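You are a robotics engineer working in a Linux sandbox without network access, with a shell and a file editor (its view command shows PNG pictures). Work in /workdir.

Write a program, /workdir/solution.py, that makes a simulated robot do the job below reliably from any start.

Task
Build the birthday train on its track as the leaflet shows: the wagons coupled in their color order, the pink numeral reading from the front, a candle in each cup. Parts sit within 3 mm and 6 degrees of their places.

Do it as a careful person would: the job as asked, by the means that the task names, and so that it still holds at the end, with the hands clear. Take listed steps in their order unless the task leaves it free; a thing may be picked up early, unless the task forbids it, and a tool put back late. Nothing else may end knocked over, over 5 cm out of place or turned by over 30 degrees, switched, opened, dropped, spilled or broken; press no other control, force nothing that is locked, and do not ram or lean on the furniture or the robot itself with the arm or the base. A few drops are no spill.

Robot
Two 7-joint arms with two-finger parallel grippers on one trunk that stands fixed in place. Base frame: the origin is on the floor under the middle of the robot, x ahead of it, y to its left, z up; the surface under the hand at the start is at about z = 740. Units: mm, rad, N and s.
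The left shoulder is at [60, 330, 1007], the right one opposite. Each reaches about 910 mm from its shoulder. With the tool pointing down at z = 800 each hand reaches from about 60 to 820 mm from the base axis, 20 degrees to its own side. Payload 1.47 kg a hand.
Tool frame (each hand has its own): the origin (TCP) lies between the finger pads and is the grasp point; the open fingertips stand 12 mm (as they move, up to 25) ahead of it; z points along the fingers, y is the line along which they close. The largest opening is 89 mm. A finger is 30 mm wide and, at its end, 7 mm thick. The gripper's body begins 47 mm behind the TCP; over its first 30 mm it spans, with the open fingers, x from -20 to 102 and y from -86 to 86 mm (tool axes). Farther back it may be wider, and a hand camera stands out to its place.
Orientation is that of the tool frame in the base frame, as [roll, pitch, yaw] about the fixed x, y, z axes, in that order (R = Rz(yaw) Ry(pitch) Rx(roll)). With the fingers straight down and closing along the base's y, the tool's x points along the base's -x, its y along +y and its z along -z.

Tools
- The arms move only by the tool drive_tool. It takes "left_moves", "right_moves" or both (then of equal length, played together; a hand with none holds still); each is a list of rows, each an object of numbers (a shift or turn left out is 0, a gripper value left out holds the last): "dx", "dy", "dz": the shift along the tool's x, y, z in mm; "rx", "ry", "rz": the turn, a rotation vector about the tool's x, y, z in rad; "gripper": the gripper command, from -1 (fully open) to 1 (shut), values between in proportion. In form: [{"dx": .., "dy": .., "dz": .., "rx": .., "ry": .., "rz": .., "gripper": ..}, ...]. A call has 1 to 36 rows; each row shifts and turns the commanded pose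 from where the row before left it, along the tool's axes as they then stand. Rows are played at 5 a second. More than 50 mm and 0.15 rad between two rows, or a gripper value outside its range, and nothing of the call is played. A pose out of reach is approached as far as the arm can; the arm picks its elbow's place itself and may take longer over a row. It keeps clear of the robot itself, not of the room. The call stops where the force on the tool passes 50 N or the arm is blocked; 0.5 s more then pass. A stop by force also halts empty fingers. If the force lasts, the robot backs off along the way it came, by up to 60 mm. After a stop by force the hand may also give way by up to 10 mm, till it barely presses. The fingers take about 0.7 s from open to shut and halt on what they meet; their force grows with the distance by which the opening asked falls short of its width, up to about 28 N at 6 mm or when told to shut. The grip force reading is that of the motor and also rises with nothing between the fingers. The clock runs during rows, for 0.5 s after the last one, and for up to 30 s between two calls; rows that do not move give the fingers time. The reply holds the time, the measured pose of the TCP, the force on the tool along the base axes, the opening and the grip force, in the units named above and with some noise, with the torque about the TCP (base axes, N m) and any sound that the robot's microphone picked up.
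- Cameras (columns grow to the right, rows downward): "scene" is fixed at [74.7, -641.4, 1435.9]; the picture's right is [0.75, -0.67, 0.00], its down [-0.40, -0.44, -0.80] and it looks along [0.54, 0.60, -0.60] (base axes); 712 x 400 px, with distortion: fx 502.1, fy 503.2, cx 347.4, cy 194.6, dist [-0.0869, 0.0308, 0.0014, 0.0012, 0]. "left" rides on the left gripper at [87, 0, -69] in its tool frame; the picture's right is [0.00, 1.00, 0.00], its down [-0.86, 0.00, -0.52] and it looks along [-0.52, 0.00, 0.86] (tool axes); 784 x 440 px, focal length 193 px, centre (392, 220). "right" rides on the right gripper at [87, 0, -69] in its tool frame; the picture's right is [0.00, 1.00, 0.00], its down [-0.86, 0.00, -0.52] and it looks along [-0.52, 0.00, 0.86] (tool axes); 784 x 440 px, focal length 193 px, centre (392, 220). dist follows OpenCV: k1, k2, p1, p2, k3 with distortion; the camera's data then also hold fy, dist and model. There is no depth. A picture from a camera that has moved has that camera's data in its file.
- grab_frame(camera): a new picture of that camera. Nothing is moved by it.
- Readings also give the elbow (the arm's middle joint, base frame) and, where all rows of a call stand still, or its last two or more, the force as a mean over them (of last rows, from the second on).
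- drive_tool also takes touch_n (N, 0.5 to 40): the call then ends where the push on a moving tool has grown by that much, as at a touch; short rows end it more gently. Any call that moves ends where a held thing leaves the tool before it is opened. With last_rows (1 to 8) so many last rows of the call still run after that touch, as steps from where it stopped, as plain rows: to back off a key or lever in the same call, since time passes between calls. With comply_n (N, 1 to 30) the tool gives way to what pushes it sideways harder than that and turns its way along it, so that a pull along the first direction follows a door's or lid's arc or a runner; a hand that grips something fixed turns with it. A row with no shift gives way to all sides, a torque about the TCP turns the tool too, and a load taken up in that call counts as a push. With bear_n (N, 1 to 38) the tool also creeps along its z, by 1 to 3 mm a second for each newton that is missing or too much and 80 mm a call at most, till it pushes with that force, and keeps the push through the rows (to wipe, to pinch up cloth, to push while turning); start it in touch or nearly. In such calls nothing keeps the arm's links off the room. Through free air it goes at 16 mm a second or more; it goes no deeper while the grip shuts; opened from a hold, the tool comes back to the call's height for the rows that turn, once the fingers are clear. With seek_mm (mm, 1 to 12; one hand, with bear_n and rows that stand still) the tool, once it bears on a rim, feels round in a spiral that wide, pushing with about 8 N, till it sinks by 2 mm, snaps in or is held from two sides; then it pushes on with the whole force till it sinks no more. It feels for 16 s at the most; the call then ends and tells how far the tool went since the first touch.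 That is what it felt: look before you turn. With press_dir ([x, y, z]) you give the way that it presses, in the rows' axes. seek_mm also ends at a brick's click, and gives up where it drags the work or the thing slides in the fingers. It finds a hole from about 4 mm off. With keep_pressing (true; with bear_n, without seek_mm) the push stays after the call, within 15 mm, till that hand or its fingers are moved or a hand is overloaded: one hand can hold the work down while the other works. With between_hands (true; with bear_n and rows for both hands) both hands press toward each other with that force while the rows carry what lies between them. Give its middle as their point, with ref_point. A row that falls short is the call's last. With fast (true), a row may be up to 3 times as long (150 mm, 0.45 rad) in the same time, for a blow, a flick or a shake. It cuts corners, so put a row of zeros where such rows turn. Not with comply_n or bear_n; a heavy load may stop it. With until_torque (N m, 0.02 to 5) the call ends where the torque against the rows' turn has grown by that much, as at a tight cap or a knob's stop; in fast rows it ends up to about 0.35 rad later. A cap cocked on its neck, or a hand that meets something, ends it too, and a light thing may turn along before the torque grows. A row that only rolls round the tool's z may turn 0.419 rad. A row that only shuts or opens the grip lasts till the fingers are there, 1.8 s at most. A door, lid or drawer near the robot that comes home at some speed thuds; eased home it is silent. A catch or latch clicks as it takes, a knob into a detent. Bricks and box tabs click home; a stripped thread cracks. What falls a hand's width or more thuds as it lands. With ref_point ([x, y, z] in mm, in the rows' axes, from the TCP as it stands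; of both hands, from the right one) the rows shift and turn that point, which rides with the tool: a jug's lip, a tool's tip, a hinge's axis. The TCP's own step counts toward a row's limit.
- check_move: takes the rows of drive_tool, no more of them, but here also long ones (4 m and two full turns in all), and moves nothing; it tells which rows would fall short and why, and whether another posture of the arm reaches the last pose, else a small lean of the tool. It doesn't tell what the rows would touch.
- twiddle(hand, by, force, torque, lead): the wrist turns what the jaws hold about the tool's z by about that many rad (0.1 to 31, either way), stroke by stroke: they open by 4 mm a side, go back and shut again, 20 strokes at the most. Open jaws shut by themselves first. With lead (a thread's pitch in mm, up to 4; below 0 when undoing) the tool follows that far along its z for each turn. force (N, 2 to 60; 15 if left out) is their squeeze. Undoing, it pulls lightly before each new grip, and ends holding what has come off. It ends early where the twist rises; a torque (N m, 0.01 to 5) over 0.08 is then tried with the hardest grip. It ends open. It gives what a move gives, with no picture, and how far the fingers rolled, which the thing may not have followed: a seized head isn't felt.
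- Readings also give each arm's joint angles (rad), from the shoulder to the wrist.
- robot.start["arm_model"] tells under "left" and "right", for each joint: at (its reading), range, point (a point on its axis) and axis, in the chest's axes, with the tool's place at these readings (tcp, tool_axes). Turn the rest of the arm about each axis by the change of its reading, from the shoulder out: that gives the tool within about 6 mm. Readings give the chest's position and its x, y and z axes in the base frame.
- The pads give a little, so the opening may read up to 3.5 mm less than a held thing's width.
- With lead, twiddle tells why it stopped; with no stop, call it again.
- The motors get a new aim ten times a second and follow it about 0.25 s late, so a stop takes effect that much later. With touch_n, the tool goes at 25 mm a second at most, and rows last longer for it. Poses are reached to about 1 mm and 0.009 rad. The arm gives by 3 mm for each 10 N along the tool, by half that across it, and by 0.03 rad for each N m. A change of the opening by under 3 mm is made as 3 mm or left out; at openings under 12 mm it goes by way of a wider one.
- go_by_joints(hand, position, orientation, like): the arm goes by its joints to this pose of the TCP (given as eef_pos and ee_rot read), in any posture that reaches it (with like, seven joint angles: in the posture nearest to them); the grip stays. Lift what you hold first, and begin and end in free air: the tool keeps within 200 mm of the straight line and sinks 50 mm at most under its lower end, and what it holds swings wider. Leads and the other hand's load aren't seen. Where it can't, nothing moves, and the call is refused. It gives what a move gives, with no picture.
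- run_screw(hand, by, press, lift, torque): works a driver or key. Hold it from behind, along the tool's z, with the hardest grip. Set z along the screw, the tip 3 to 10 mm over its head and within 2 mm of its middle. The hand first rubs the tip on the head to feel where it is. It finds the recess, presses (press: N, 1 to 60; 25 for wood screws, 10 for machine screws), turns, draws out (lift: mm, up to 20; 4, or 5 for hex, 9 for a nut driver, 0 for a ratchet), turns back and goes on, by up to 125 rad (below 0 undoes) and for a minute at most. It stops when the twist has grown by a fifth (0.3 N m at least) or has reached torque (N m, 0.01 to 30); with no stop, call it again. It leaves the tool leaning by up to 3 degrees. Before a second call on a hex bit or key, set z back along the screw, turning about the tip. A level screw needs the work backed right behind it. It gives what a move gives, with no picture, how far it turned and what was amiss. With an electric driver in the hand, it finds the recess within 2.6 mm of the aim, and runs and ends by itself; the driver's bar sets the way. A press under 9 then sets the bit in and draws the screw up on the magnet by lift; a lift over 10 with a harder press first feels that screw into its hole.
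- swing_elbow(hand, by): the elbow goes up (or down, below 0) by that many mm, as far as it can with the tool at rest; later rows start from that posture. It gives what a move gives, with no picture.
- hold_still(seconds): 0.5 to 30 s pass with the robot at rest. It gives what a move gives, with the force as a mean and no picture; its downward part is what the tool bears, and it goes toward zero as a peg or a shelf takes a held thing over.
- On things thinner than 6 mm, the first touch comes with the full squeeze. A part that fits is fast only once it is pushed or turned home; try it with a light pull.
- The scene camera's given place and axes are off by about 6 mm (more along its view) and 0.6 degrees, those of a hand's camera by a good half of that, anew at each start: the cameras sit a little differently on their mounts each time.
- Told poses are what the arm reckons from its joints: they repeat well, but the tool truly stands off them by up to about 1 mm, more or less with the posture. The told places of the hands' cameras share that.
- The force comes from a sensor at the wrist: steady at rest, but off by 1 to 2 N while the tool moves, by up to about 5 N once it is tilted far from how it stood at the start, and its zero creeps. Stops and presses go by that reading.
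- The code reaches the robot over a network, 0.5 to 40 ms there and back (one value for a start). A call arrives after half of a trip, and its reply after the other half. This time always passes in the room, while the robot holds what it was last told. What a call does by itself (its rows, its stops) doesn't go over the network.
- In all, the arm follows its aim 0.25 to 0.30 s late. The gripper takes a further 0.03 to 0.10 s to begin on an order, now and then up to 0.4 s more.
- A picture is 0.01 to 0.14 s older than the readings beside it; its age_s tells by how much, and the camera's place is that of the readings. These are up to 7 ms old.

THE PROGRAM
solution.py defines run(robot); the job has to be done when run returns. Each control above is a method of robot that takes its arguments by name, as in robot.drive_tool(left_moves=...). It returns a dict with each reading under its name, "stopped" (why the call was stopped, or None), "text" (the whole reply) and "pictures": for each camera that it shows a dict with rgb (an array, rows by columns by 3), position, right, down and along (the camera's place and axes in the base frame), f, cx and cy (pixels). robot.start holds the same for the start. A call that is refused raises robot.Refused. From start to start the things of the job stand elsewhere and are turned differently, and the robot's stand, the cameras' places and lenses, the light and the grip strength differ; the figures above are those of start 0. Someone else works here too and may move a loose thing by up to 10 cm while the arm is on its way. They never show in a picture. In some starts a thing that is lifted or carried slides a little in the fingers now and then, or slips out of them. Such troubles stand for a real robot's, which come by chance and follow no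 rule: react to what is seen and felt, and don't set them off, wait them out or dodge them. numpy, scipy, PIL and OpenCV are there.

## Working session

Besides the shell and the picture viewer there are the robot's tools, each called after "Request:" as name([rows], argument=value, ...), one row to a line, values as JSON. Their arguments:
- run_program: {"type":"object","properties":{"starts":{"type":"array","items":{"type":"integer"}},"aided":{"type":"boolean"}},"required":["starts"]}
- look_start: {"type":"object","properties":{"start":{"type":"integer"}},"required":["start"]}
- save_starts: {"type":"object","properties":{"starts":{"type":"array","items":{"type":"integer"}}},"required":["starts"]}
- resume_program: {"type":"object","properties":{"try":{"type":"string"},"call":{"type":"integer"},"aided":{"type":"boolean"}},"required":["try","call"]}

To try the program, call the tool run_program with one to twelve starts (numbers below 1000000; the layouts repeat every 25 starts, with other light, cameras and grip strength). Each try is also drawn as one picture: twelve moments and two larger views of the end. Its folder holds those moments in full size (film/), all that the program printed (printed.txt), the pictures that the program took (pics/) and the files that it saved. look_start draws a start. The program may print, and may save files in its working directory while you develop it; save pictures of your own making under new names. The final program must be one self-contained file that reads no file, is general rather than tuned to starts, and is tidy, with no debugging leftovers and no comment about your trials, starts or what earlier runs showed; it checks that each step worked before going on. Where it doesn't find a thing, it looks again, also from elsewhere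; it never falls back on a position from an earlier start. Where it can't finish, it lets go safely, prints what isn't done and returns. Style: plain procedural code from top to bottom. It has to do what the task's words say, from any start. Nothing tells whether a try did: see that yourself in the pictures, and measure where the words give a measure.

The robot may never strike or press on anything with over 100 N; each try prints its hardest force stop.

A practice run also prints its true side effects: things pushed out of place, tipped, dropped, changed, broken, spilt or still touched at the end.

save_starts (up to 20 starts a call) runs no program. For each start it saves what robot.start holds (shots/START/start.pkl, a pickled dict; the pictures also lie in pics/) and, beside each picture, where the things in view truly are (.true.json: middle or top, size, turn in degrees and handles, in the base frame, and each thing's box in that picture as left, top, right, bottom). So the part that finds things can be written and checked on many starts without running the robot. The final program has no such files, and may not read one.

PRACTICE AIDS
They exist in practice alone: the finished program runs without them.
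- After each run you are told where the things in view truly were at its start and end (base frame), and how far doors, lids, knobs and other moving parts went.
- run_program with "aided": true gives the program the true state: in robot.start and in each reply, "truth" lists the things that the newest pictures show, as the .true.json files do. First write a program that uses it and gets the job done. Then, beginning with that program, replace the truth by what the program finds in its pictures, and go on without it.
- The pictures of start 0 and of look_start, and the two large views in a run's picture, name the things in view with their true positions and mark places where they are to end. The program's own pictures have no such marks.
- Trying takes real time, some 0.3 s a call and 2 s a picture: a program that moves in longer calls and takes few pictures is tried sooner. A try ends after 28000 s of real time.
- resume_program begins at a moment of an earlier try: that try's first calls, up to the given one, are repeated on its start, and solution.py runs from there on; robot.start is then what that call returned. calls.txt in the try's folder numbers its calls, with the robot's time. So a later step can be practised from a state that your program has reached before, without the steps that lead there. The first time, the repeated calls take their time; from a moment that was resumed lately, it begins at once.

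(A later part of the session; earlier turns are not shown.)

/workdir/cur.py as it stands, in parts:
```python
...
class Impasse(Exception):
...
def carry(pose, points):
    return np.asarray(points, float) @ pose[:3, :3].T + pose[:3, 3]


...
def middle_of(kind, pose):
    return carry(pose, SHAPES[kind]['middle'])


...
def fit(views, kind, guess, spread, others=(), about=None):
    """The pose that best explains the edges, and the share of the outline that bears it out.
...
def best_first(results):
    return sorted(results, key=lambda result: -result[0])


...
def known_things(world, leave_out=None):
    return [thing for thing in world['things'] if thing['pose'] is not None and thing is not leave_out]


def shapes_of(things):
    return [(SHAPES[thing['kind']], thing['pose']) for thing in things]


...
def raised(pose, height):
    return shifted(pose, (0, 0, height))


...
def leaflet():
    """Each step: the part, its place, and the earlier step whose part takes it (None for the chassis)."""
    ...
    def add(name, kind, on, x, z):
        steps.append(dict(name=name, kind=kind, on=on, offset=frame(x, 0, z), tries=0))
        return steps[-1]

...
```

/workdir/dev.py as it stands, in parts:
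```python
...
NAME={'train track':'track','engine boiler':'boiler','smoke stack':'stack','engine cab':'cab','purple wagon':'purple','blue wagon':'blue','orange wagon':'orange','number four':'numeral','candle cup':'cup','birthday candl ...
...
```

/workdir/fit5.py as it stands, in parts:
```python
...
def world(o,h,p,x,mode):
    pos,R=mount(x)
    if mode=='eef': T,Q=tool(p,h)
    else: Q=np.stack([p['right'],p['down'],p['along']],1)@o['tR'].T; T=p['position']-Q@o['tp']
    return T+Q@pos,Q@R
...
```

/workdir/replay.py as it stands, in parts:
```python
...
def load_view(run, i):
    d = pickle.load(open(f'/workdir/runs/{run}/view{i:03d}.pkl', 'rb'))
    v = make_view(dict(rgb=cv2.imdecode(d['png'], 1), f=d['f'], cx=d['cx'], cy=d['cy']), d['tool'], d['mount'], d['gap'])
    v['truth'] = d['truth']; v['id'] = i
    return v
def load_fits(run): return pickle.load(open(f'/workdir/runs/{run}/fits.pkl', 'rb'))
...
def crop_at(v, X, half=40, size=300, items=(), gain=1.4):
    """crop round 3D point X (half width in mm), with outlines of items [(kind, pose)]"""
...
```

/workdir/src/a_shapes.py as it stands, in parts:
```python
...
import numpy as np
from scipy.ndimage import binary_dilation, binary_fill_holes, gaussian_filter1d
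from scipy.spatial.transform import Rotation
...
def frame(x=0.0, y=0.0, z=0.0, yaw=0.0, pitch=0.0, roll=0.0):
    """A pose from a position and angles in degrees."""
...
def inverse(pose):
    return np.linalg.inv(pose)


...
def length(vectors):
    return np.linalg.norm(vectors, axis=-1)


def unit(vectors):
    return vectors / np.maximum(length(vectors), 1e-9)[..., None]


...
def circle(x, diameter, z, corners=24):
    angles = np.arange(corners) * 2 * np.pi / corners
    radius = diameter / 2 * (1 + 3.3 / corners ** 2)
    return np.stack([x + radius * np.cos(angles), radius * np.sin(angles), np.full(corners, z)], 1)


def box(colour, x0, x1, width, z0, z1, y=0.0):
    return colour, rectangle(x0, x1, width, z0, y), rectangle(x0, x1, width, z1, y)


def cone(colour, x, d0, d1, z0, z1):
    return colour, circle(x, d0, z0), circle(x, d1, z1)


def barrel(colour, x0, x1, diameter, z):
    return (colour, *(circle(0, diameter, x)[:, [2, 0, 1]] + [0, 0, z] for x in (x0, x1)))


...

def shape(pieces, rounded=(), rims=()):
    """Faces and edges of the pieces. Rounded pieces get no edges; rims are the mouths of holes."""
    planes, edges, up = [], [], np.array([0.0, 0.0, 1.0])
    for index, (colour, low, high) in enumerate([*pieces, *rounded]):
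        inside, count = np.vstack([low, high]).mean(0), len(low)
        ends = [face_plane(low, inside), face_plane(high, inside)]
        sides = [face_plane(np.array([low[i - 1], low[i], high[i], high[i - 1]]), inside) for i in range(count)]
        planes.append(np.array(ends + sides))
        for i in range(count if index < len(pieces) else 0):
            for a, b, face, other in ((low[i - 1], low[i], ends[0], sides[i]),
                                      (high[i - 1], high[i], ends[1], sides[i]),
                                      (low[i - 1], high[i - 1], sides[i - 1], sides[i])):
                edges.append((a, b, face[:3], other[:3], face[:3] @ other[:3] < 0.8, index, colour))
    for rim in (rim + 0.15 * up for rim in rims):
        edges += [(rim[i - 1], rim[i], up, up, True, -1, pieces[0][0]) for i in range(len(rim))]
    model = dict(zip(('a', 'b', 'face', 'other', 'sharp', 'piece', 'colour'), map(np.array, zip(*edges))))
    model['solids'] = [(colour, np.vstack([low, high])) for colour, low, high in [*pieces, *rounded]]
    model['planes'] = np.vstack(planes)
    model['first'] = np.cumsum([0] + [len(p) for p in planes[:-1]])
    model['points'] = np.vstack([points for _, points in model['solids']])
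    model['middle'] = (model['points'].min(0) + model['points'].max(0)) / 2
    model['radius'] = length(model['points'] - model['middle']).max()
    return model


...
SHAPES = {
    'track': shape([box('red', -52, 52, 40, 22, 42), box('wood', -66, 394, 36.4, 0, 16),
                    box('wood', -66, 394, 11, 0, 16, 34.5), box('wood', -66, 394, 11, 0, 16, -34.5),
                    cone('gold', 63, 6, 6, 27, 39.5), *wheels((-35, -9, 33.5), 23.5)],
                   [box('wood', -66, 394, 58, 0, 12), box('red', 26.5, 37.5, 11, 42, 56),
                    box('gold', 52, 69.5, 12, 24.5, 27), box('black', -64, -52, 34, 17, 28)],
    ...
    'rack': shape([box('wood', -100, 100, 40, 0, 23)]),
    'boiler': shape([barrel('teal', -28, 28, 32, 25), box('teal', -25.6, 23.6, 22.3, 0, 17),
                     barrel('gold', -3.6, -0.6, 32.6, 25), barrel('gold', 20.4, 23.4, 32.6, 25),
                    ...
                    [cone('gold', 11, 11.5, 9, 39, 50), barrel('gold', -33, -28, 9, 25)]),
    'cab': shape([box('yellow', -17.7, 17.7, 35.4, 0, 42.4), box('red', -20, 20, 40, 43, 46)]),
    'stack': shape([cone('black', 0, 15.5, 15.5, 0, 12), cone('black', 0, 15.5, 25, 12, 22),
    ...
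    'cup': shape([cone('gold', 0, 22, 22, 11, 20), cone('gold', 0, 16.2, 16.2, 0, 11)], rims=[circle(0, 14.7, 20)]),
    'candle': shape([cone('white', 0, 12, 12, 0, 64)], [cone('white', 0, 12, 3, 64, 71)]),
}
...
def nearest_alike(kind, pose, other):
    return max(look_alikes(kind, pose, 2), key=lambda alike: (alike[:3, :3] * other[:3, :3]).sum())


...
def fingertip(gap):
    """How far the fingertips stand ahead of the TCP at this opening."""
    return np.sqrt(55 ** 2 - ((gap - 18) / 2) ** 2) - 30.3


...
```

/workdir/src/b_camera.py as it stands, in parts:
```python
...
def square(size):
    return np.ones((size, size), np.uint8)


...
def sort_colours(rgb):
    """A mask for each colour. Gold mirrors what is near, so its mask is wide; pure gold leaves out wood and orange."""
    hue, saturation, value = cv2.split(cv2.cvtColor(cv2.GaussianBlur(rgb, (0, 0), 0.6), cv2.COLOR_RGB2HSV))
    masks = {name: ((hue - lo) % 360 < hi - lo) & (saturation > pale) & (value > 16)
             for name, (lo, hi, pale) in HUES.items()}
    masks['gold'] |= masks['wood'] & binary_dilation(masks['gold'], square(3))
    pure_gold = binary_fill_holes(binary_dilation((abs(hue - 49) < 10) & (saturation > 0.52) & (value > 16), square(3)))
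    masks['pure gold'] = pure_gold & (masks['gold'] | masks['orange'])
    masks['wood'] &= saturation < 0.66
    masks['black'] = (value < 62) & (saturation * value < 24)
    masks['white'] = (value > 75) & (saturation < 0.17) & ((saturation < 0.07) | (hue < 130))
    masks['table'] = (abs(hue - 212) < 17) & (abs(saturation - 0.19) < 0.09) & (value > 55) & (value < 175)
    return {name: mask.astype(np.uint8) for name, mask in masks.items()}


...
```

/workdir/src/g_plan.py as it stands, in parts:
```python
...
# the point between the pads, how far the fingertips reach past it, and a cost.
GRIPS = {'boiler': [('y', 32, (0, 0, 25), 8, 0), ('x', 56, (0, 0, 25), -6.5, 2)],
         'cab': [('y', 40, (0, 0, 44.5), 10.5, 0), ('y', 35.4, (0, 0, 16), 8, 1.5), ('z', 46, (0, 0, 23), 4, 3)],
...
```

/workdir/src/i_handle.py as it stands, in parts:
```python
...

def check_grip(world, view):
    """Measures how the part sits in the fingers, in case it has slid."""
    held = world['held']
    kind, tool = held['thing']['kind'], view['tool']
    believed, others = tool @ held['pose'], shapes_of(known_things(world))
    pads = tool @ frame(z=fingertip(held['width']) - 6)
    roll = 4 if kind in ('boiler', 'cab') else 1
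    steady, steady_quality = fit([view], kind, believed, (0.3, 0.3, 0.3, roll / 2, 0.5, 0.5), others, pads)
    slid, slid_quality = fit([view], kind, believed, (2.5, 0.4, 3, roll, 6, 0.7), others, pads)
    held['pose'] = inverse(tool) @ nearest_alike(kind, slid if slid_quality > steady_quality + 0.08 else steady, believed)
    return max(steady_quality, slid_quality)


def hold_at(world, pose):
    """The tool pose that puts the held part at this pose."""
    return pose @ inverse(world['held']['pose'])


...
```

```bash
cd /workdir && export OMP_NUM_THREADS=1 && python3 - <<'E'
p='/workdir/src/a_shapes.py'; s=open(p).read()
a=s.index("    'boiler': shape("); b=s.index("    'cab': shape(")
s=s[:a]+"""    'boiler': shape([barrel('teal', -27.6, 28.1, 32, 24.5), box('teal', -25.6, 23.6, 22.3, 0, 17),
                     cone('teal', -15.7, 17, 17, 35, 42.7), cone('wood', -15.7, 7.2, 7.2, 42.7, 52.5)],
                    [cone('gold', 11, 11.5, 9, 39, 50), barrel('gold', -33, -28, 9, 24.5)],
                    [hoop(x, 32.4, 24.5) for x in (-3.7, -1.2, 20.4, 22.9)]),
"""+s[b:]
s=s.replace("""def barrel(colour, x0, x1, diameter, z):
    return (colour, *(circle(0, diameter, x)[:, [2, 0, 1]] + [0, 0, z] for x in (x0, x1)))
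""","""def hoop(x, diameter, z):
    return circle(0, diameter, x)[:, [2, 0, 1]] + [0, 0, z]


def barrel(colour, x0, x1, diameter, z):
    return colour, hoop(x0, diameter, z), hoop(x1, diameter, z)
""")
s=s.replace('''def shape(pieces, rounded=(), rims=()):
    """Faces and edges of the pieces. Rounded pieces get no edges; rims are the mouths of holes."""
    planes, edges, up = [], [], np.array([0.0, 0.0, 1.0])''','''def shape(pieces, rounded=(), rims=()):
    """Faces and edges of the pieces. Rounded pieces get no edges; rims are mouths of holes and painted hoops."""
    planes, edges = [], []''')
s=s.replace('''    for rim in (rim + 0.15 * up for rim in rims):
        edges += [(rim[i - 1], rim[i], up, up, True, -1, pieces[0][0]) for i in range(len(rim))]
''','''    for rim in rims:
        for a, b in zip(np.roll(rim, 1, 0), rim):
            out = unit((a + b) / 2 - rim.mean(0)) if np.ptp(rim[:, 2]) else np.array([0.0, 0.0, 1.0])
            edges.append((a + 0.15 * out, b + 0.15 * out, out, out, True, -1, pieces[0][0]))
''')
s=s.replace("from scipy.ndimage import binary_dilation,","from scipy.ndimage import binary_closing, binary_dilation,")
open(p,'w').write(s)
p='/workdir/src/b_camera.py'; s=open(p).read()
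s=s.replace("    masks['wood'] &= saturation < 0.66\n","    masks['wood'] &= saturation < 0.66\n    masks['teal'] = binary_closing(masks['teal'], square(5))\n")
open(p,'w').write(s)
E
python3 t_refit.py boiler; cat t_survey.py; cat t_search.py
```

```text
table 40 new mean [ 0.06  0.02 -1.12  0.82] sd [0.8  0.38 0.38 0.09] | old [ 0.27  0.01 -1.54  0.75] [0.79 0.38 0.41 0.06]
held 44 new mean [ 0.05 -0.06 -0.53  0.81] sd [0.72 0.56 0.49 0.07] | old [ 0.1  -0.02 -0.97  0.74] [0.74 0.57 0.52 0.05]
placed 69 new mean [-0.26 -0.01 -1.02  0.73] sd [0.64 0.5  0.79 0.11] | old [ 0.22  0.01 -1.34  0.71] [0.7  0.49 0.84 0.1 ]
from dev import *
for s in (map(int,sys.argv[1:]) if sys.argv[1:] else STARTS):
    V,T,D=survey_of(s); t0=time.process_time(); line=f'{s}:'
    for h in HANDS:
        M,q=calibrate([p for p in D['survey'] if p['hand']==h]); E=inverse(mount_of(s,h))@M; line+=f' cal {q:.2f} {length(E[:3,3]):.2f} {np.degrees(length(turn_between(np.eye(4),E))):.2f}'
    print(line); others=[]; line=''
    for k in ('track','purple','blue','orange','boiler','cab','numeral','rack','stack','cup'):
        F=search(V,k,others,lambda p: 150<p[0]<930 and abs(p[1])<620); n=4 if k=='cup' else 1; line+=f' | {k[:4]}'
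        for sc,P in F[:n]:
            Q=min((Q for kk,Q in T if kk==k),key=lambda Q:length(Q[:3,3]-P[:3,3])); e=length((Q-P)[:3,3]); a=np.degrees(turn_between(Q,P)); m={'cab':90,'rack':180}.get(k,360); y=0 if k in ROUND else (a[2]+m/2)%m-m/2
            line+=f' {sc:.2f}'+(f'!!{e:.0f}mm,{y:.0f}d,{P[2,2]:.1f}' if e>3 or abs(y)>3 or P[2,2]<.98 else ''); others.append((SHAPES[k],P))
        if len(F)<n: line+=' MISSING'
        if len(F)>n: line+=f' ({F[n][0]:.2f})'
    print(line,'t %.0f'%(time.process_time()-t0))
import sys, collections
from replay import *
NAMES={v:k for k,v in NAME.items()}
def judge(kind,pose,truth):
    c=[t for t in truth if NAME.get(t['name'])==kind]
    if not c: return None
    m=carry(pose,{'track':(164,0,0),'boiler':(-3,0,26.5)}.get(kind,SHAPES[kind]['middle'])); t=min(c,key=lambda t:length(m[:2]-t['centre'][:2]))
    d=length(m[:2]-t['centre'][:2]); tilt=np.degrees(np.arccos(np.clip(pose[2,2],-1,1))); dy=(np.degrees(np.arctan2(pose[1,0],pose[0,0]))-t['yaw']+180)%360-180
    if kind in ROUND: dy=0
    if kind=='cab': dy=(dy+45)%90-45
    if d>25: return 'false'
    return 'ok' if d<5 and abs(tilt-t['tilt'])<15 and (abs(dy)<8 or t['tilt']>20) else 'WRONG d%.0f tilt%.0f dy%.0f'%(d,tilt,dy)
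S=collections.defaultdict(list); t0=time.time()
for run in sys.argv[1:]:
    F=[f for f in load_fits(run) if 'guess' not in f]; cache={}
    for n,f in enumerate(F):
        vs=[cache.get(i) or cache.setdefault(i,load_view(run,i)) for i in f['views']]; kind=f['kind']
        if kind=='rack' or not f['result']: continue
        truth=sum((v['truth'] for v in vs),[])
        if len(vs)==1: m=middle_of(kind,f['result'][0][1]); allowed=lambda p: length((p-m)[:2])<45
        else: allowed=lambda p: 130<p[0]<(860 if -100<p[1]<250 else 990) and abs(p[1])<600
        for s,p in search(vs,kind,others_of(f),allowed):
            j=judge(kind,p,truth); S[kind,min(len(vs),4),(j or '?').split()[0]].append(s)
            if j and j.startswith('WRONG') and s>0.45: print(run,n,kind,len(vs),round(s,2),j)
        for i in list(cache):
            if i>7: del cache[i]
for k in sorted(S): print(k,len(S[k]),np.round([min(S[k]),np.median(S[k]),max(S[k])],2))
print(time.time()-t0)
```

```bash
cd /workdir && export OMP_NUM_THREADS=1 && sed -i "s/'boiler': \[('y', 32, (0, 0, 25), 8, 0), ('x', 56, (0, 0, 25), -6.5, 2)\]/'boiler': [('y', 32, (0, 0, 24.5), 7.5, 0), ('x', 56, (0, 0, 24.5), -7, 2)]/" src/g_plan.py && cat > /tmp/c1.py <<'E'
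import sys; sys.path.insert(0,'/workdir')
from replay import *
ims=[]
for run in ('017_start1','017_start13','017_start19','017_start24'):
    F=load_fits(run); c=[f for f in F if f['kind']=='candle' and 'guess' in f and f['about'] is not None]
    for f in (c[0],):
        v=load_view(run,f['views'][0]); p=f['guess']
        ims.append(np.vstack([crop_at(v,carry(p,(0,0,15)),28,330,[],1.2),crop_at(v,carry(p,(0,0,15)),28,330,[('candle',p)],1.2)]))
cv2.imwrite('/workdir/view/c1.png',np.hstack(ims))
E
python3 /tmp/c1.py; python3 t_refit.py candle
```

```text
table 134 new mean [-0.09 -0.07 -0.16  0.92] sd [1.26 1.15 0.76 0.1 ] | old [-0.09 -0.07 -0.16  0.92] [1.26 1.15 0.76 0.1 ]
held 146 new mean [-0.19 -0.27  0.43  0.94] sd [1.15 0.6  1.05 0.08] | old [-0.19 -0.27  0.43  0.94] [1.15 0.6  1.05 0.08]
placed 72 new mean [-0.43 -0.13  0.91  0.99] sd [1.07 0.61 1.01 0.02] | old [-0.43 -0.13  0.91  0.99] [1.07 0.61 1.01 0.02]
```

View /workdir/view/c1.png

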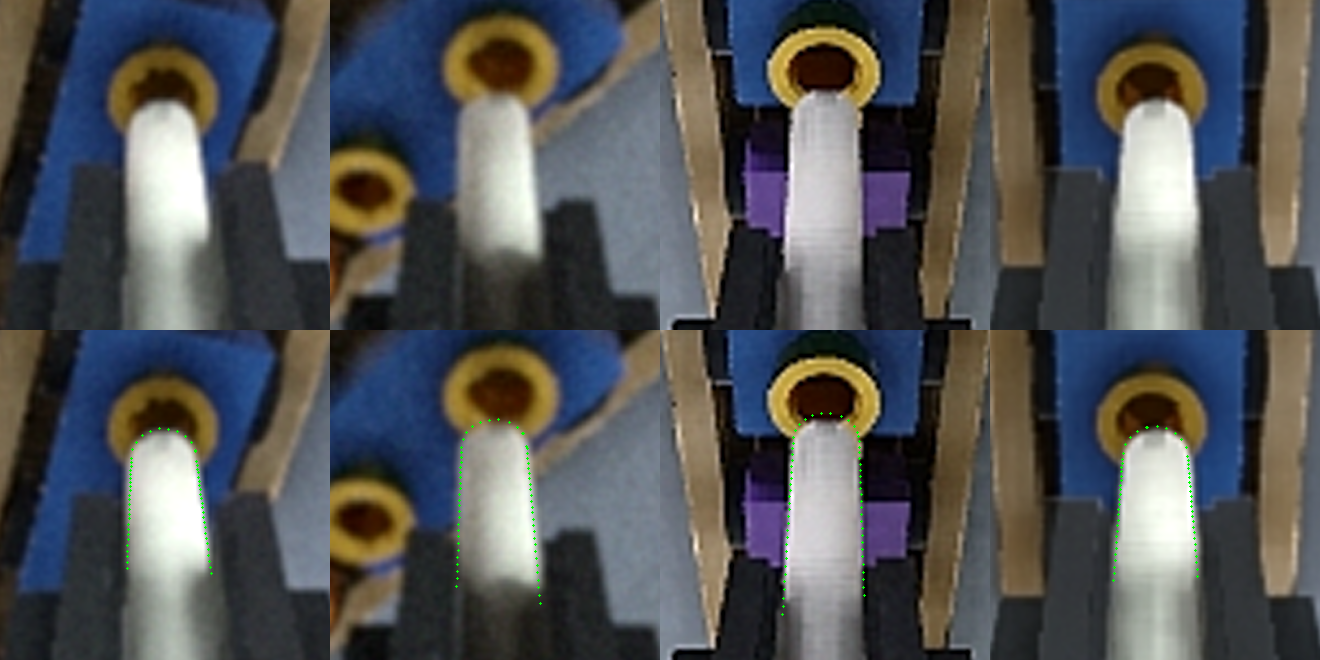

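```bash
cd /workdir && export OMP_NUM_THREADS=1 && python3 - <<'E'
p='/workdir/src/a_shapes.py'; s=open(p).read()
s=s.replace("""    'candle': shape([cone('white', 0, 12, 12, 0, 64)], [cone('white', 0, 12, 3, 64, 71)]),""",
"""    'candle': shape([cone('white', 0, 12, 12, 1, 64)], [cone('white', 0, 12, 3, 64, 71), cone('white', 0, 9, 11, 0, 1)]),""")
open(p,'w').write(s)
p='/workdir/src/i_handle.py'; s=open(p).read()
a=s.index("def check_grip"); b=s.index("def hold_at")
s=s[:a]+'''def check_grip(world, view):
    """Measures how the part sits in the fingers: as it was, sagged under its weight, or slid some other way."""
    held = world['held']
    kind, tool = held['thing']['kind'], view['tool']
    believed, others = tool @ held['pose'], shapes_of(known_things(world))
    pads = frame(*carry(tool, (0, 0, fingertip(held['width']) - 6)), np.degrees(np.arctan2(-tool[0, 1], tool[1, 1])))
    roll = 4 if kind in ('boiler', 'cab') else 1
    results = []
    for sag, spread, penalty in ((0, (0.3, 0.3, 0.3, roll / 2, 0.5, 0.5), 0), (4, (0.5, 0.3, 3.5, roll, 3, 0.5), 0.08),
                                 (0, (2.5, 0.4, 4, roll, 8, 0.7), 0.2)):
        pose, quality = fit([view], kind, raised(believed, -sag), spread, others, pads)
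        results.append((quality - penalty, pose))
    held['pose'] = inverse(tool) @ nearest_alike(kind, best_first(results)[0][1], believed)


'''+s[b:]
open(p,'w').write(s)
E
cat > t_grip.py <<'E'
import sys, collections
from replay import *
S=collections.defaultdict(list)
for run in sorted(os.path.basename(r) for r in glob.glob(f'/workdir/runs/{sys.argv[1]}_start*')):
    F=load_fits(run)
    for n,f in enumerate(F):
        if f.get('about') is None or f['kind']=='track' or f['spread'][0]>0.35: continue
        kind=f['kind']; v=load_view(run,f['views'][0])
        ts=[t for t in v['truth'] or [] if NAME.get(t['name'])==kind]
        if not ts: continue
        off={'boiler':(-2.5,0,27)}.get(kind,SHAPES[kind]['middle'])
        t=min(ts,key=lambda t:length(carry(f['guess'],off)-t['centre']))
        e0=carry(f['guess'],off)-t['centre']
        if length(e0)>15: continue
        width={'boiler':32,'cab':40,'stack':25,'cup':22,'candle':12,'numeral':12}.get(kind,40)
        th=dict(kind=kind); w=dict(held=dict(thing=th,pose=inverse(v['tool'])@f['guess'],width=width),things=[dict(kind=k,pose=p) for k,p in f['others']])
        log=[]; _f=cur.fit
        def ff(*a): r=_f(*a); log.append(r); return r
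        cur.fit=ff; check_grip(w,v); cur.fit=_f
        p=v['tool']@w['held']['pose']; e=carry(p,off)-t['centre']
        sc=[q-pen for (_,q),pen in zip(log,(0,.08,.2))]; k=int(np.argmax(sc))
        S[kind].append((k,length(e0),length(e)))
        if k or length(e0)>3: print(run,n,kind,'pick',k,'q',[round(q,2) for _,q in log],'before',e0.round(1),'after',e.round(1),'tilt %.1f true %s'%(np.degrees(np.arccos(min(1,p[2,2]))),t['tilt']))
for k,r in S.items(): r=np.array(r); print(k,len(r),np.bincount(r[:,0].astype(int),minlength=3),r[:,1:].mean(0).round(2),r[:,1:].max(0).round(1))
E
time python3 t_grip.py '01[57]'
```

```text
015_start0 182 candle pick 1 q [0.79, 0.88, 0.88] before [1.3 0.1 0.3] after [1.5 0.6 0.5] tilt 1.4 true 1
015_start8 174 candle pick 1 q [0.84, 0.98, 1.0] before [-0.3  0.6 -0.8] after [-0.2  0.6 -1.1] tilt 0.7 true 1
015_start9 222 candle pick 1 q [0.81, 0.96, 0.85] before [ 0.   0.3 -0.6] after [ 0.1  0.5 -1.6] tilt 1.2 true 1
017_start1 101 numeral pick 1 q [0.67, 0.82, 0.9] before [-0.3 -0.9  8.1] after [-0.2 -1.3  1.9] tilt 3.0 true 4
017_start1 105 numeral pick 1 q [0.71, 0.89, 0.9] before [ 0.6 -1.4  5.5] after [ 0.7 -0.8  1.7] tilt 2.0 true 0
017_start10 137 numeral pick 1 q [0.74, 0.85, 0.87] before [ 0.3 -0.5  4.7] after [ 0.3 -0.5  1. ] tilt 0.1 true 1
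017_start10 189 cup pick 0 q [0.96, 0.98, 1.0] before [-0.2  1.   3.4] after [-0.3 -0.2  2.2] tilt 0.2 true 0
017_start13 146 cup pick 0 q [0.63, 0.63, 0.57] before [ 0.8 -2.2  2.3] after [ 0.8 -2.2  2.3] tilt 0.5 true 2
017_start13 234 candle pick 1 q [0.84, 1.0, 1.0] before [-0.  -1.4 -0. ] after [ 0.  -1.  -0.2] tilt 1.2 true 2
017_start14 190 candle pick 1 q [0.75, 0.95, 0.8] before [ 0.2 -0.8 -1.5] after [ 0.3 -0.7 -2. ] tilt 0.5 true 1
017_start17 170 candle pick 1 q [0.87, 1.0, 1.0] before [ 0.8  0.3 -0.2] after [0.7 0.6 0.3] tilt 0.9 true 1
017_start19 256 candle pick 1 q [0.88, 0.98, 0.97] before [ 0.6 -0.  -1.1] after [ 0.6  0.6 -0.5] tilt 1.9 true 0
017_start23 50 cab pick 2 q [0.56, 0.76, 0.91] before [ 0.1  0.2 -2.9] after [ 0.2  0.1 -1.4] tilt 1.7 true 0
017_start23 196 candle pick 1 q [0.8, 0.92, 0.9] before [ 0.  -1.1 -0.3] after [ 0.2 -0.5 -0.6] tilt 2.0 true 0
017_start24 157 cup pick 0 q [0.44, 0.4, 0.48] before [-0.3  4.7 -0.1] after [-0.6  4.7 -0.4] tilt 0.3 true 6
017_start24 178 cup pick 0 q [0.78, 0.79, 0.84] before [-1.2  2.9  0.1] after [-1.3  2.9  0.2] tilt 0.1 true 0
boiler 38 [38  0  0] [1.23 0.98] [2.3 1.9]
cab 34 [33  0  1] [1.36 1.15] [2.9 2. ]
stack 36 [36  0  0] [1.1  1.15] [1.8 1.9]
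purple 35 [35  0  0] [1.02 1.07] [2.3 2.4]
blue 34 [34  0  0] [1.13 1.1 ] [2.2 2.2]
orange 36 [36  0  0] [1.12 1.13] [2.3 2.2]
numeral 36 [33  3  0] [1.62 1.25] [8.1 2.3]
cup 130 [130   0   0] [1.15 1.12] [4.7 4.8]
candle 121 [113   8   0] [1.16 1.17] [2.4 2.6]
real	0m56.363s
user	0m54.914s
sys	0m1.501s
```

```bash
cd /workdir && n=$(grep -n "fit157 " runs/017_start24/trace.txt | cut -d: -f1); sed -n "$((n-32)),$((n+50))p" runs/017_start24/trace.txt | cut -c1-190
```

```text
  388.7     search150 cup v[57, 58, 59] [1.5s]
  388.7         0.86 (557.8 -194.9 749.6 | y-84.5 p85.0 r6.8) TRUE err(-1.5 2.1 0.5) yaw -166.0
  388.7         0.78 (590.0 -155.5 747.8 | y-21.9 p86.7 r-17.8) TRUE err(41.0 50.8 -1.6) yaw -166.0
  388.7         0.73 (574.7 -56.9 747.9 | y-177.4 p88.0 r3.4) TRUE err(-22.3 -66.8 -35.7) yaw -52.0
  388.7         0.65 (571.7 -159.1 748.5 | y-177.4 p87.1 r3.6) TRUE err(2.7 48.0 -1.0) yaw -166.0
  388.7         0.63 (601.2 -63.6 739.8 | y-0.1 p-0.0 r0.0) TRUE err(14.2 -73.6 -34.2) yaw -52.0
  388.7         0.60 (600.9 -110.7 739.9 | y0.6 p-0.0 r-0.0) TRUE err(41.9 96.3 -0.1) yaw -166.0
  388.7     fit151 track v[57, 58, 59] q0.94 (591.0 206.3 740.0 | y-91.7 p0.0 r0.0) moved(-0.0 -0.0 0.0) 0.0deg TRUE err(0.1 1.3 -28.1) yaw -92.0
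  388.7     fit152 orange v[57, 58, 59] q0.87 (582.0 -112.7 752.2 | y-91.6 p-0.2 r-0.4) moved(0.0 0.0 -0.1) 0.0deg TRUE err(-0.8 1.5 0.2) yaw -91.0
  388.7     fit153 cup v[57, 58, 59] q0.83 (683.2 -208.8 740.4 | y-0.2 p0.0 r0.0) moved(0.1 -0.0 -0.2) 0.0deg TRUE err(-0.8 1.2 0.4) yaw -103.0
  388.7 work_on ========== cup 2
  388.7   plan_transfer cup right final=False w22.0 take(557.0 -225.4 770.8 | y88.6 p-50.0 r-180.0) give(400.0 -138.4 772.1 | y-90.0 p35.0 r180.0) [7.0s]
  388.7    #210 check: every row is in reach
  388.7 pick_up 
  401.9    #211 right 15 rows  -> [ 557.6 -224.8  815.9] gap 88.8 F [-2.  -0.5 -0.4] 
  403.0    #212 right 1 rows -0.08108108108108114 -> [ 557.5 -224.7  815.9] gap 48.8 F [-1.9 -0.5 -0.4] 
  403.0    #213 grab_frame {'camera': 'right'}
  403.0   make_view v60 (557.5 -224.7 815.9 | y89.0 p-50.0 r179.7) [0.0s]
  403.0     fit154 cup v[60] q0.83 (559.5 -193.5 749.2 | y-86.8 p88.9 r5.2) moved(1.7 1.4 -0.4) 3.9deg TRUE err(0.1 3.5 -0.6) yaw -166.0
  404.1    #214 right 2 rows  -> [ 557.8 -225.   801. ] gap 48.8 F [-2.1 -0.6 -0.4] 
  406.4    #215 right 9 rows {'touch_n': 5} -> [ 558.2 -225.   767.2] gap 48.8 F [-2.1 -0.4 -0.5] 
  406.4   lower False (33.0, 4, 5) [0.0s]
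  406.4    #216 grab_frame {'camera': 'right'}
  406.4   make_view v61 (558.2 -225.0 767.2 | y87.8 p-53.9 r-179.8) [0.0s]
  406.4     fit155 cup v[61] q0.77 (560.1 -193.7 749.2 | y-76.1 p89.6 r16.8) moved(0.6 -0.2 -0.0) 1.1deg TRUE err(0.6 3.3 -0.7) yaw -166.0
  406.4     fit156 cup v[60, 61] q0.84 (560.0 -193.6 748.8 | y-92.3 p89.6 r0.8) moved(-0.1 0.1 -0.4) 0.2deg TRUE err(0.5 3.5 -1.1) yaw -166.0
  407.5    #217 right 2 rows  -> [ 558.  -225.1  767.2] gap 48.8 F [-2.  -0.6 -0.7] 
  408.6    #218 right 1 rows 1.0 -> [ 558.3 -225.6  768.2] gap 20.4 F [-1.3  0.1  1.8] 
  408.6 set_down 
  416.0    #219 right 34 rows  -> [ 399.7 -139.5  786.1] gap 20.4 F [-1.2 -0.8 -0.6] 
  416.0    #220 grab_frame {'camera': 'right'}
  416.0   make_view v62 (399.7 -139.5 786.1 | y-89.7 p34.9 r-179.8) [0.0s]
  416.0     fit157 cup v[62] q0.43 (399.5 -120.3 753.6 | y90.3 p-0.2 r-0.2) moved(-0.2 0.0 -0.3) 0.1deg TRUE err(-0.6 4.7 -0.4) yaw 68.0
  416.0     fit158 cup v[62] q0.50 (399.4 -117.4 753.1 | y90.4 p-1.3 r-0.3) moved(-0.3 2.8 -0.8) 1.2deg TRUE err(-0.6 7.3 -0.9) yaw 68.0
  417.1    #221 right 2 rows  -> [ 399.7 -139.5  780.5] gap 20.4 F [-1.4 -0.6 -0.6] 
  419.1    #222 right 14 rows {'touch_n': 3} -> [ 400.4 -138.9  773. ] gap 20.4 F [-1.3 -0.7  0. ] stopped in row 8 (right hand): the force on the tool changed by as much as was asked; the c
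  419.1   lower True (20, 1.5, 3) [0.0s]
  419.1 let_go 
  420.1    #223 right 1 rows 0.30180180180180183 -> [ 400.4 -138.9  773. ] gap 30.8 F [-1.3 -0.7 -0.2] 
  421.6    #224 right 5 rows  -> [ 399.8 -139.1  817.4] gap 30.8 F [-1.5 -0.5 -0.3] 
  421.6 work_on ========== cup 2
  421.6   plan_transfer cup right final=True w22.0 take(683.2 -208.8 776.2 | y134.8 p-0.0 r-180.0) give(584.9 -32.4 809.9 | y-91.4 p0.0 r-180.0) [0.3s]
  421.6    #225 check: every row is in reach
  421.6 pick_up 
  429.7    #226 right 36 rows  -> [ 681.3 -207.9  820.4] gap 30.8 F [-1.  -0.2  0.7] 
  431.1    #227 right 4 rows  -> [ 683.  -209.5  820.9] gap 30.8 F [-0.6 -0.5  0.7] 
  432.0    #228 right 1 rows -0.08108108108108114 -> [ 683.  -209.5  820.9] gap 47.5 F [-0.6 -0.5  0.7] 
  432.0    #229 grab_frame {'camera': 'right'}
  432.0   make_view v63 (683.0 -209.5 820.9 | y134.5 p-0.1 r-179.8) [0.0s]
  432.0     fit159 cup v[63] q0.76 (683.6 -208.8 740.5 | y134.0 p-0.0 r0.0) moved(0.4 0.0 0.1) 0.2deg TRUE err(-0.4 1.2 0.5) yaw -103.0
  433.1    #230 right 2 rows  -> [ 684.  -208.5  808.8] gap 47.5 F [-0.5 -0.5  0.6] 
  435.4    #231 right 9 rows {'touch_n': 5} -> [ 684.2 -208.8  775.3] gap 47.5 F [-0.6 -0.6  1. ] 
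  435.4   lower False (33.0, 4, 5) [0.0s]
  435.4    #232 grab_frame {'camera': 'right'}
  435.4   make_view v64 (684.2 -208.8 775.3 | y135.0 p-0.1 r-179.7) [0.0s]
  435.4     fit160 cup v[64] q0.94 (683.7 -208.8 740.5 | y134.3 p-0.0 r0.0) moved(0.1 -0.0 -0.0) 0.3deg TRUE err(-0.3 1.2 0.5) yaw -103.0
  435.4     fit161 cup v[63, 64] q0.88 (683.7 -208.8 740.5 | y134.5 p-0.0 r0.0) moved(-0.0 0.0 0.0) 0.2deg TRUE err(-0.3 1.2 0.5) yaw -103.0
  436.7    #233 right 1 rows 1.0 -> [ 683.8 -208.9  775.1] gap 21.1 F [-0.4 -0.6  0.6] 
  436.7 seat 
  444.5    #234 right 36 rows  -> [585.2 -32.6 832.1] gap 20.4 F [-0.5 -0.6  0.5] 
  445.6    #235 right 3 rows  -> [585.1 -32.3 832.1] gap 20.4 F [-0.4 -0.6  0.1] 
  445.6    #236 grab_frame {'camera': 'right'}
  445.6   make_view v65 (585.1 -32.3 832.1 | y-91.3 p0.0 r179.9) [0.0s]
  445.6     fit162 track v[65] q0.75 (590.4 206.5 739.8 | y-91.7 p0.0 r0.0) moved(-0.6 0.2 -0.2) 0.0deg TRUE err(-0.6 1.6 -28.3) yaw -92.0
  445.6     fit163 blue v[65] q0.81 (584.4 -9.3 752.0 | y-91.4 p0.2 r-0.5) moved(-0.1 0.7 0.1) 0.0deg TRUE err(-1.4 2.8 -0.0) yaw -91.0
  445.6     fit164 cup v[65] q0.92 (584.9 -32.4 797.5 | y-91.3 p0.0 r-0.2) moved(-0.1 -0.0 0.0) 0.1deg TRUE err(-1.0 1.6 0.5) yaw 22.0
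  445.6     fit165 cup v[65] q0.93 (584.8 -32.9 797.9 | y-91.3 p-0.2 r-0.5) moved(-0.2 -0.5 0.4) 0.5deg TRUE err(-1.1 1.2 0.9) yaw 22.0
  446.7    #237 right 2 rows  -> [584.5 -31.8 821.7] gap 20.4 F [-0.4 -0.7  0.3] 
  446.7    #238 grab_frame {'camera': 'right'}
  446.7   make_view v66 (584.5 -31.8 821.7 | y-91.3 p0.0 r179.9) [0.0s]
  446.7     fit166 track v[66] q0.75 (590.3 207.2 739.7 | y-91.7 p0.1 r0.0) moved(-0.1 0.7 -0.1) 0.0deg TRUE err(-0.6 2.3 -28.5) yaw -92.0
  446.7     fit167 blue v[66] q0.90 (584.4 -9.8 751.9 | y-91.3 p0.3 r-0.5) moved(-0.1 -1.2 -0.0) 0.1deg TRUE err(-1.5 2.3 -0.2) yaw -91.0
  446.7     fit168 cup v[66] q0.85 (584.3 -31.9 787.2 | y-91.3 p0.1 r-0.2) moved(-0.0 -0.0 0.1) 0.0deg TRUE err(-1.6 2.1 1.2) yaw 22.0
  446.7     fit169 cup v[66] q0.86 (584.2 -32.4 787.6 | y-91.3 p0.1 r-0.5) moved(-0.1 -0.4 0.5) 0.3deg TRUE err(-1.7 1.6 1.6) yaw 22.0
  447.8    #239 right 2 rows  -> [584.7 -31.7 818.5] gap 20.4 F [-0.3 -0.4  0.2] 
  450.2    #240 right 10 rows {'touch_n': 3} -> [584.3 -31.3 809.5] gap 20.4 F [-0.5 -0.6  0.7] stopped in row 9 (right hand): the force on the tool changed by as much as was asked; the comm
  450.2   lower True (15, 1.5, 3) [0.0s]
  450.2   height_left 1.2 [0.0s]
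  450.2   height_left 1.2 [0.0s]
  450.2 let_go 
  451.1    #241 right 1 rows 0.30180180180180183 -> [584.3 -31.3 809.4] gap 30.4 F [-0.3 -0.4  0.6] 
  452.7    #242 right 5 rows  -> [584.1 -32.1 854.1] gap 30.4 F [-0.4 -0.6  0.3] 
  452.7    #243 grab_frame {'camera': 'right'}
```

```bash
cd /workdir && export OMP_NUM_THREADS=1 && cat > t_seat.py <<'E'
import sys, collections, re
from replay import *
S=collections.defaultdict(list); steps=leaflet()
for run in sorted(os.path.basename(r) for r in glob.glob(f'/workdir/runs/{sys.argv[1]}_start*')):
    F=load_fits(run); done=set()
    for n,f in enumerate(F):
        if 'guess' not in f or tuple(f['spread'])!=(1.5,1.5,0.7,2,2,2): continue
        if tuple(f['views']) in done: continue
        done.add(tuple(f['views'])); vs=[load_view(run,i) for i in f['views']]
        known=f['others']+[(f['kind'],f['result'][0])]
        track=[p for k,p in known if k=='track'][0]; places={}
        for st in steps:
            base=track if st['on'] is None else places[st['on']['name']]
            pl=base@st['offset']; here=[i for i,(k,p) in enumerate(known) if k==st['kind'] and length((p-pl)[:3,3])<6]
            if here: pl=known[here[0]][1]
            places[st['name']]=pl
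            if st['on'] and not any(k==st['on']['kind'] and length((p-base)[:3,3])<1 for k,p in known): continue
            if min(length((v['tool']-pl)[:2,3]) for v in vs)>(70 if len(vs)==1 else 130): continue
            if not here and any(NAME.get(t['name'])==st['kind'] and length(middle_of(st['kind'],pl)-t['centre'])<12 for v in vs for t in v['truth']): continue
            others=[(SHAPES[k],p) for i,(k,p) in enumerate(known) if i not in here]
            p,q=fit(vs,st['kind'],pl,(1.5,1.5,0.7,2,2,2),others)
            key=st['kind']+('-orange' if st['name'] in('cup 3','cup 4') else '')
            S[key,len(vs),bool(here)].append((q,run[9:],f['views'][0],st['name']))
for k in sorted(S):
    r=sorted(S[k]); q=[x[0] for x in r]
    print(k,len(r),np.percentile(q,[0,10,50,90,100]).round(2), r[0][1:] if k[2] else r[-1][1:])
E
time python3 t_seat.py '017'
```

```text
('blue', 1, True) 48 [0.67 0.81 0.86 0.92 0.94] ('13', 68, 'blue wagon')
('blue', 3, True) 10 [0.74 0.78 0.83 0.85 0.86] ('13', 87, 'blue wagon')
('boiler', 1, True) 30 [0.59 0.64 0.78 0.87 0.93] ('19', 20, 'boiler')
('boiler', 3, True) 10 [0.57 0.6  0.78 0.86 0.86] ('10', 94, 'boiler')
('cab', 1, False) 10 [0.25 0.27 0.31 0.52 0.54] ('17', 12, 'cab')
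('cab', 1, True) 20 [0.72 0.73 0.9  0.96 0.98] ('23', 36, 'cab')
('cab', 3, True) 10 [0.73 0.76 0.83 0.88 0.89] ('23', 98, 'cab')
('candle', 1, False) 97 [0.16 0.17 0.21 0.27 0.35] ('14', 72, 'candle 3')
('candle', 1, True) 63 [0.   0.88 1.   1.   1.  ] ('24', 92, 'candle 2')
('candle', 3, False) 4 [0.21 0.21 0.25 0.28 0.28] ('3', 70, 'candle 4')
('candle', 3, True) 36 [0.88 0.97 1.   1.   1.  ] ('13', 87, 'candle 1')
('cup', 1, False) 30 [0.   0.01 0.1  0.22 0.25] ('3', 32, 'cup 1')
('cup', 1, True) 85 [0.31 0.64 0.72 0.85 0.95] ('12', 76, 'cup 1')
('cup', 3, True) 20 [0.59 0.67 0.78 0.84 0.92] ('13', 87, 'cup 1')
('cup-orange', 1, False) 40 [0.04 0.15 0.28 0.41 0.48] ('17', 37, 'cup 3')
('cup-orange', 1, True) 75 [0.59 0.72 0.81 0.91 1.  ] ('13', 83, 'cup 3')
('cup-orange', 3, True) 20 [0.67 0.71 0.8  0.85 0.95] ('13', 87, 'cup 4')
('numeral', 1, False) 10 [0.23 0.23 0.27 0.29 0.29] ('17', 27, 'numeral')
('numeral', 1, True) 10 [0.82 0.83 0.9  0.94 0.99] ('1', 45, 'numeral')
('numeral', 3, True) 10 [0.89 0.9  0.92 0.96 0.97] ('10', 94, 'numeral')
('orange', 1, True) 49 [0.78 0.83 0.91 0.93 0.95] ('1', 65, 'orange wagon')
('orange', 3, True) 10 [0.71 0.76 0.83 0.89 0.9 ] ('13', 87, 'orange wagon')
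('purple', 1, True) 20 [0.8  0.81 0.88 0.93 0.94] ('23', 42, 'purple wagon')
('purple', 3, True) 10 [0.79 0.8  0.84 0.87 0.87] ('23', 98, 'purple wagon')
('stack', 1, False) 20 [0.05 0.06 0.15 0.32 0.34] ('12', 14, 'smoke stack')
('stack', 1, True) 10 [0.81 0.83 0.95 1.   1.  ] ('10', 23, 'smoke stack')
('stack', 3, True) 10 [0.79 0.84 0.95 0.96 0.97] ('10', 94, 'smoke stack')
real	0m26.434s
user	0m25.667s
sys	0m0.751s
```

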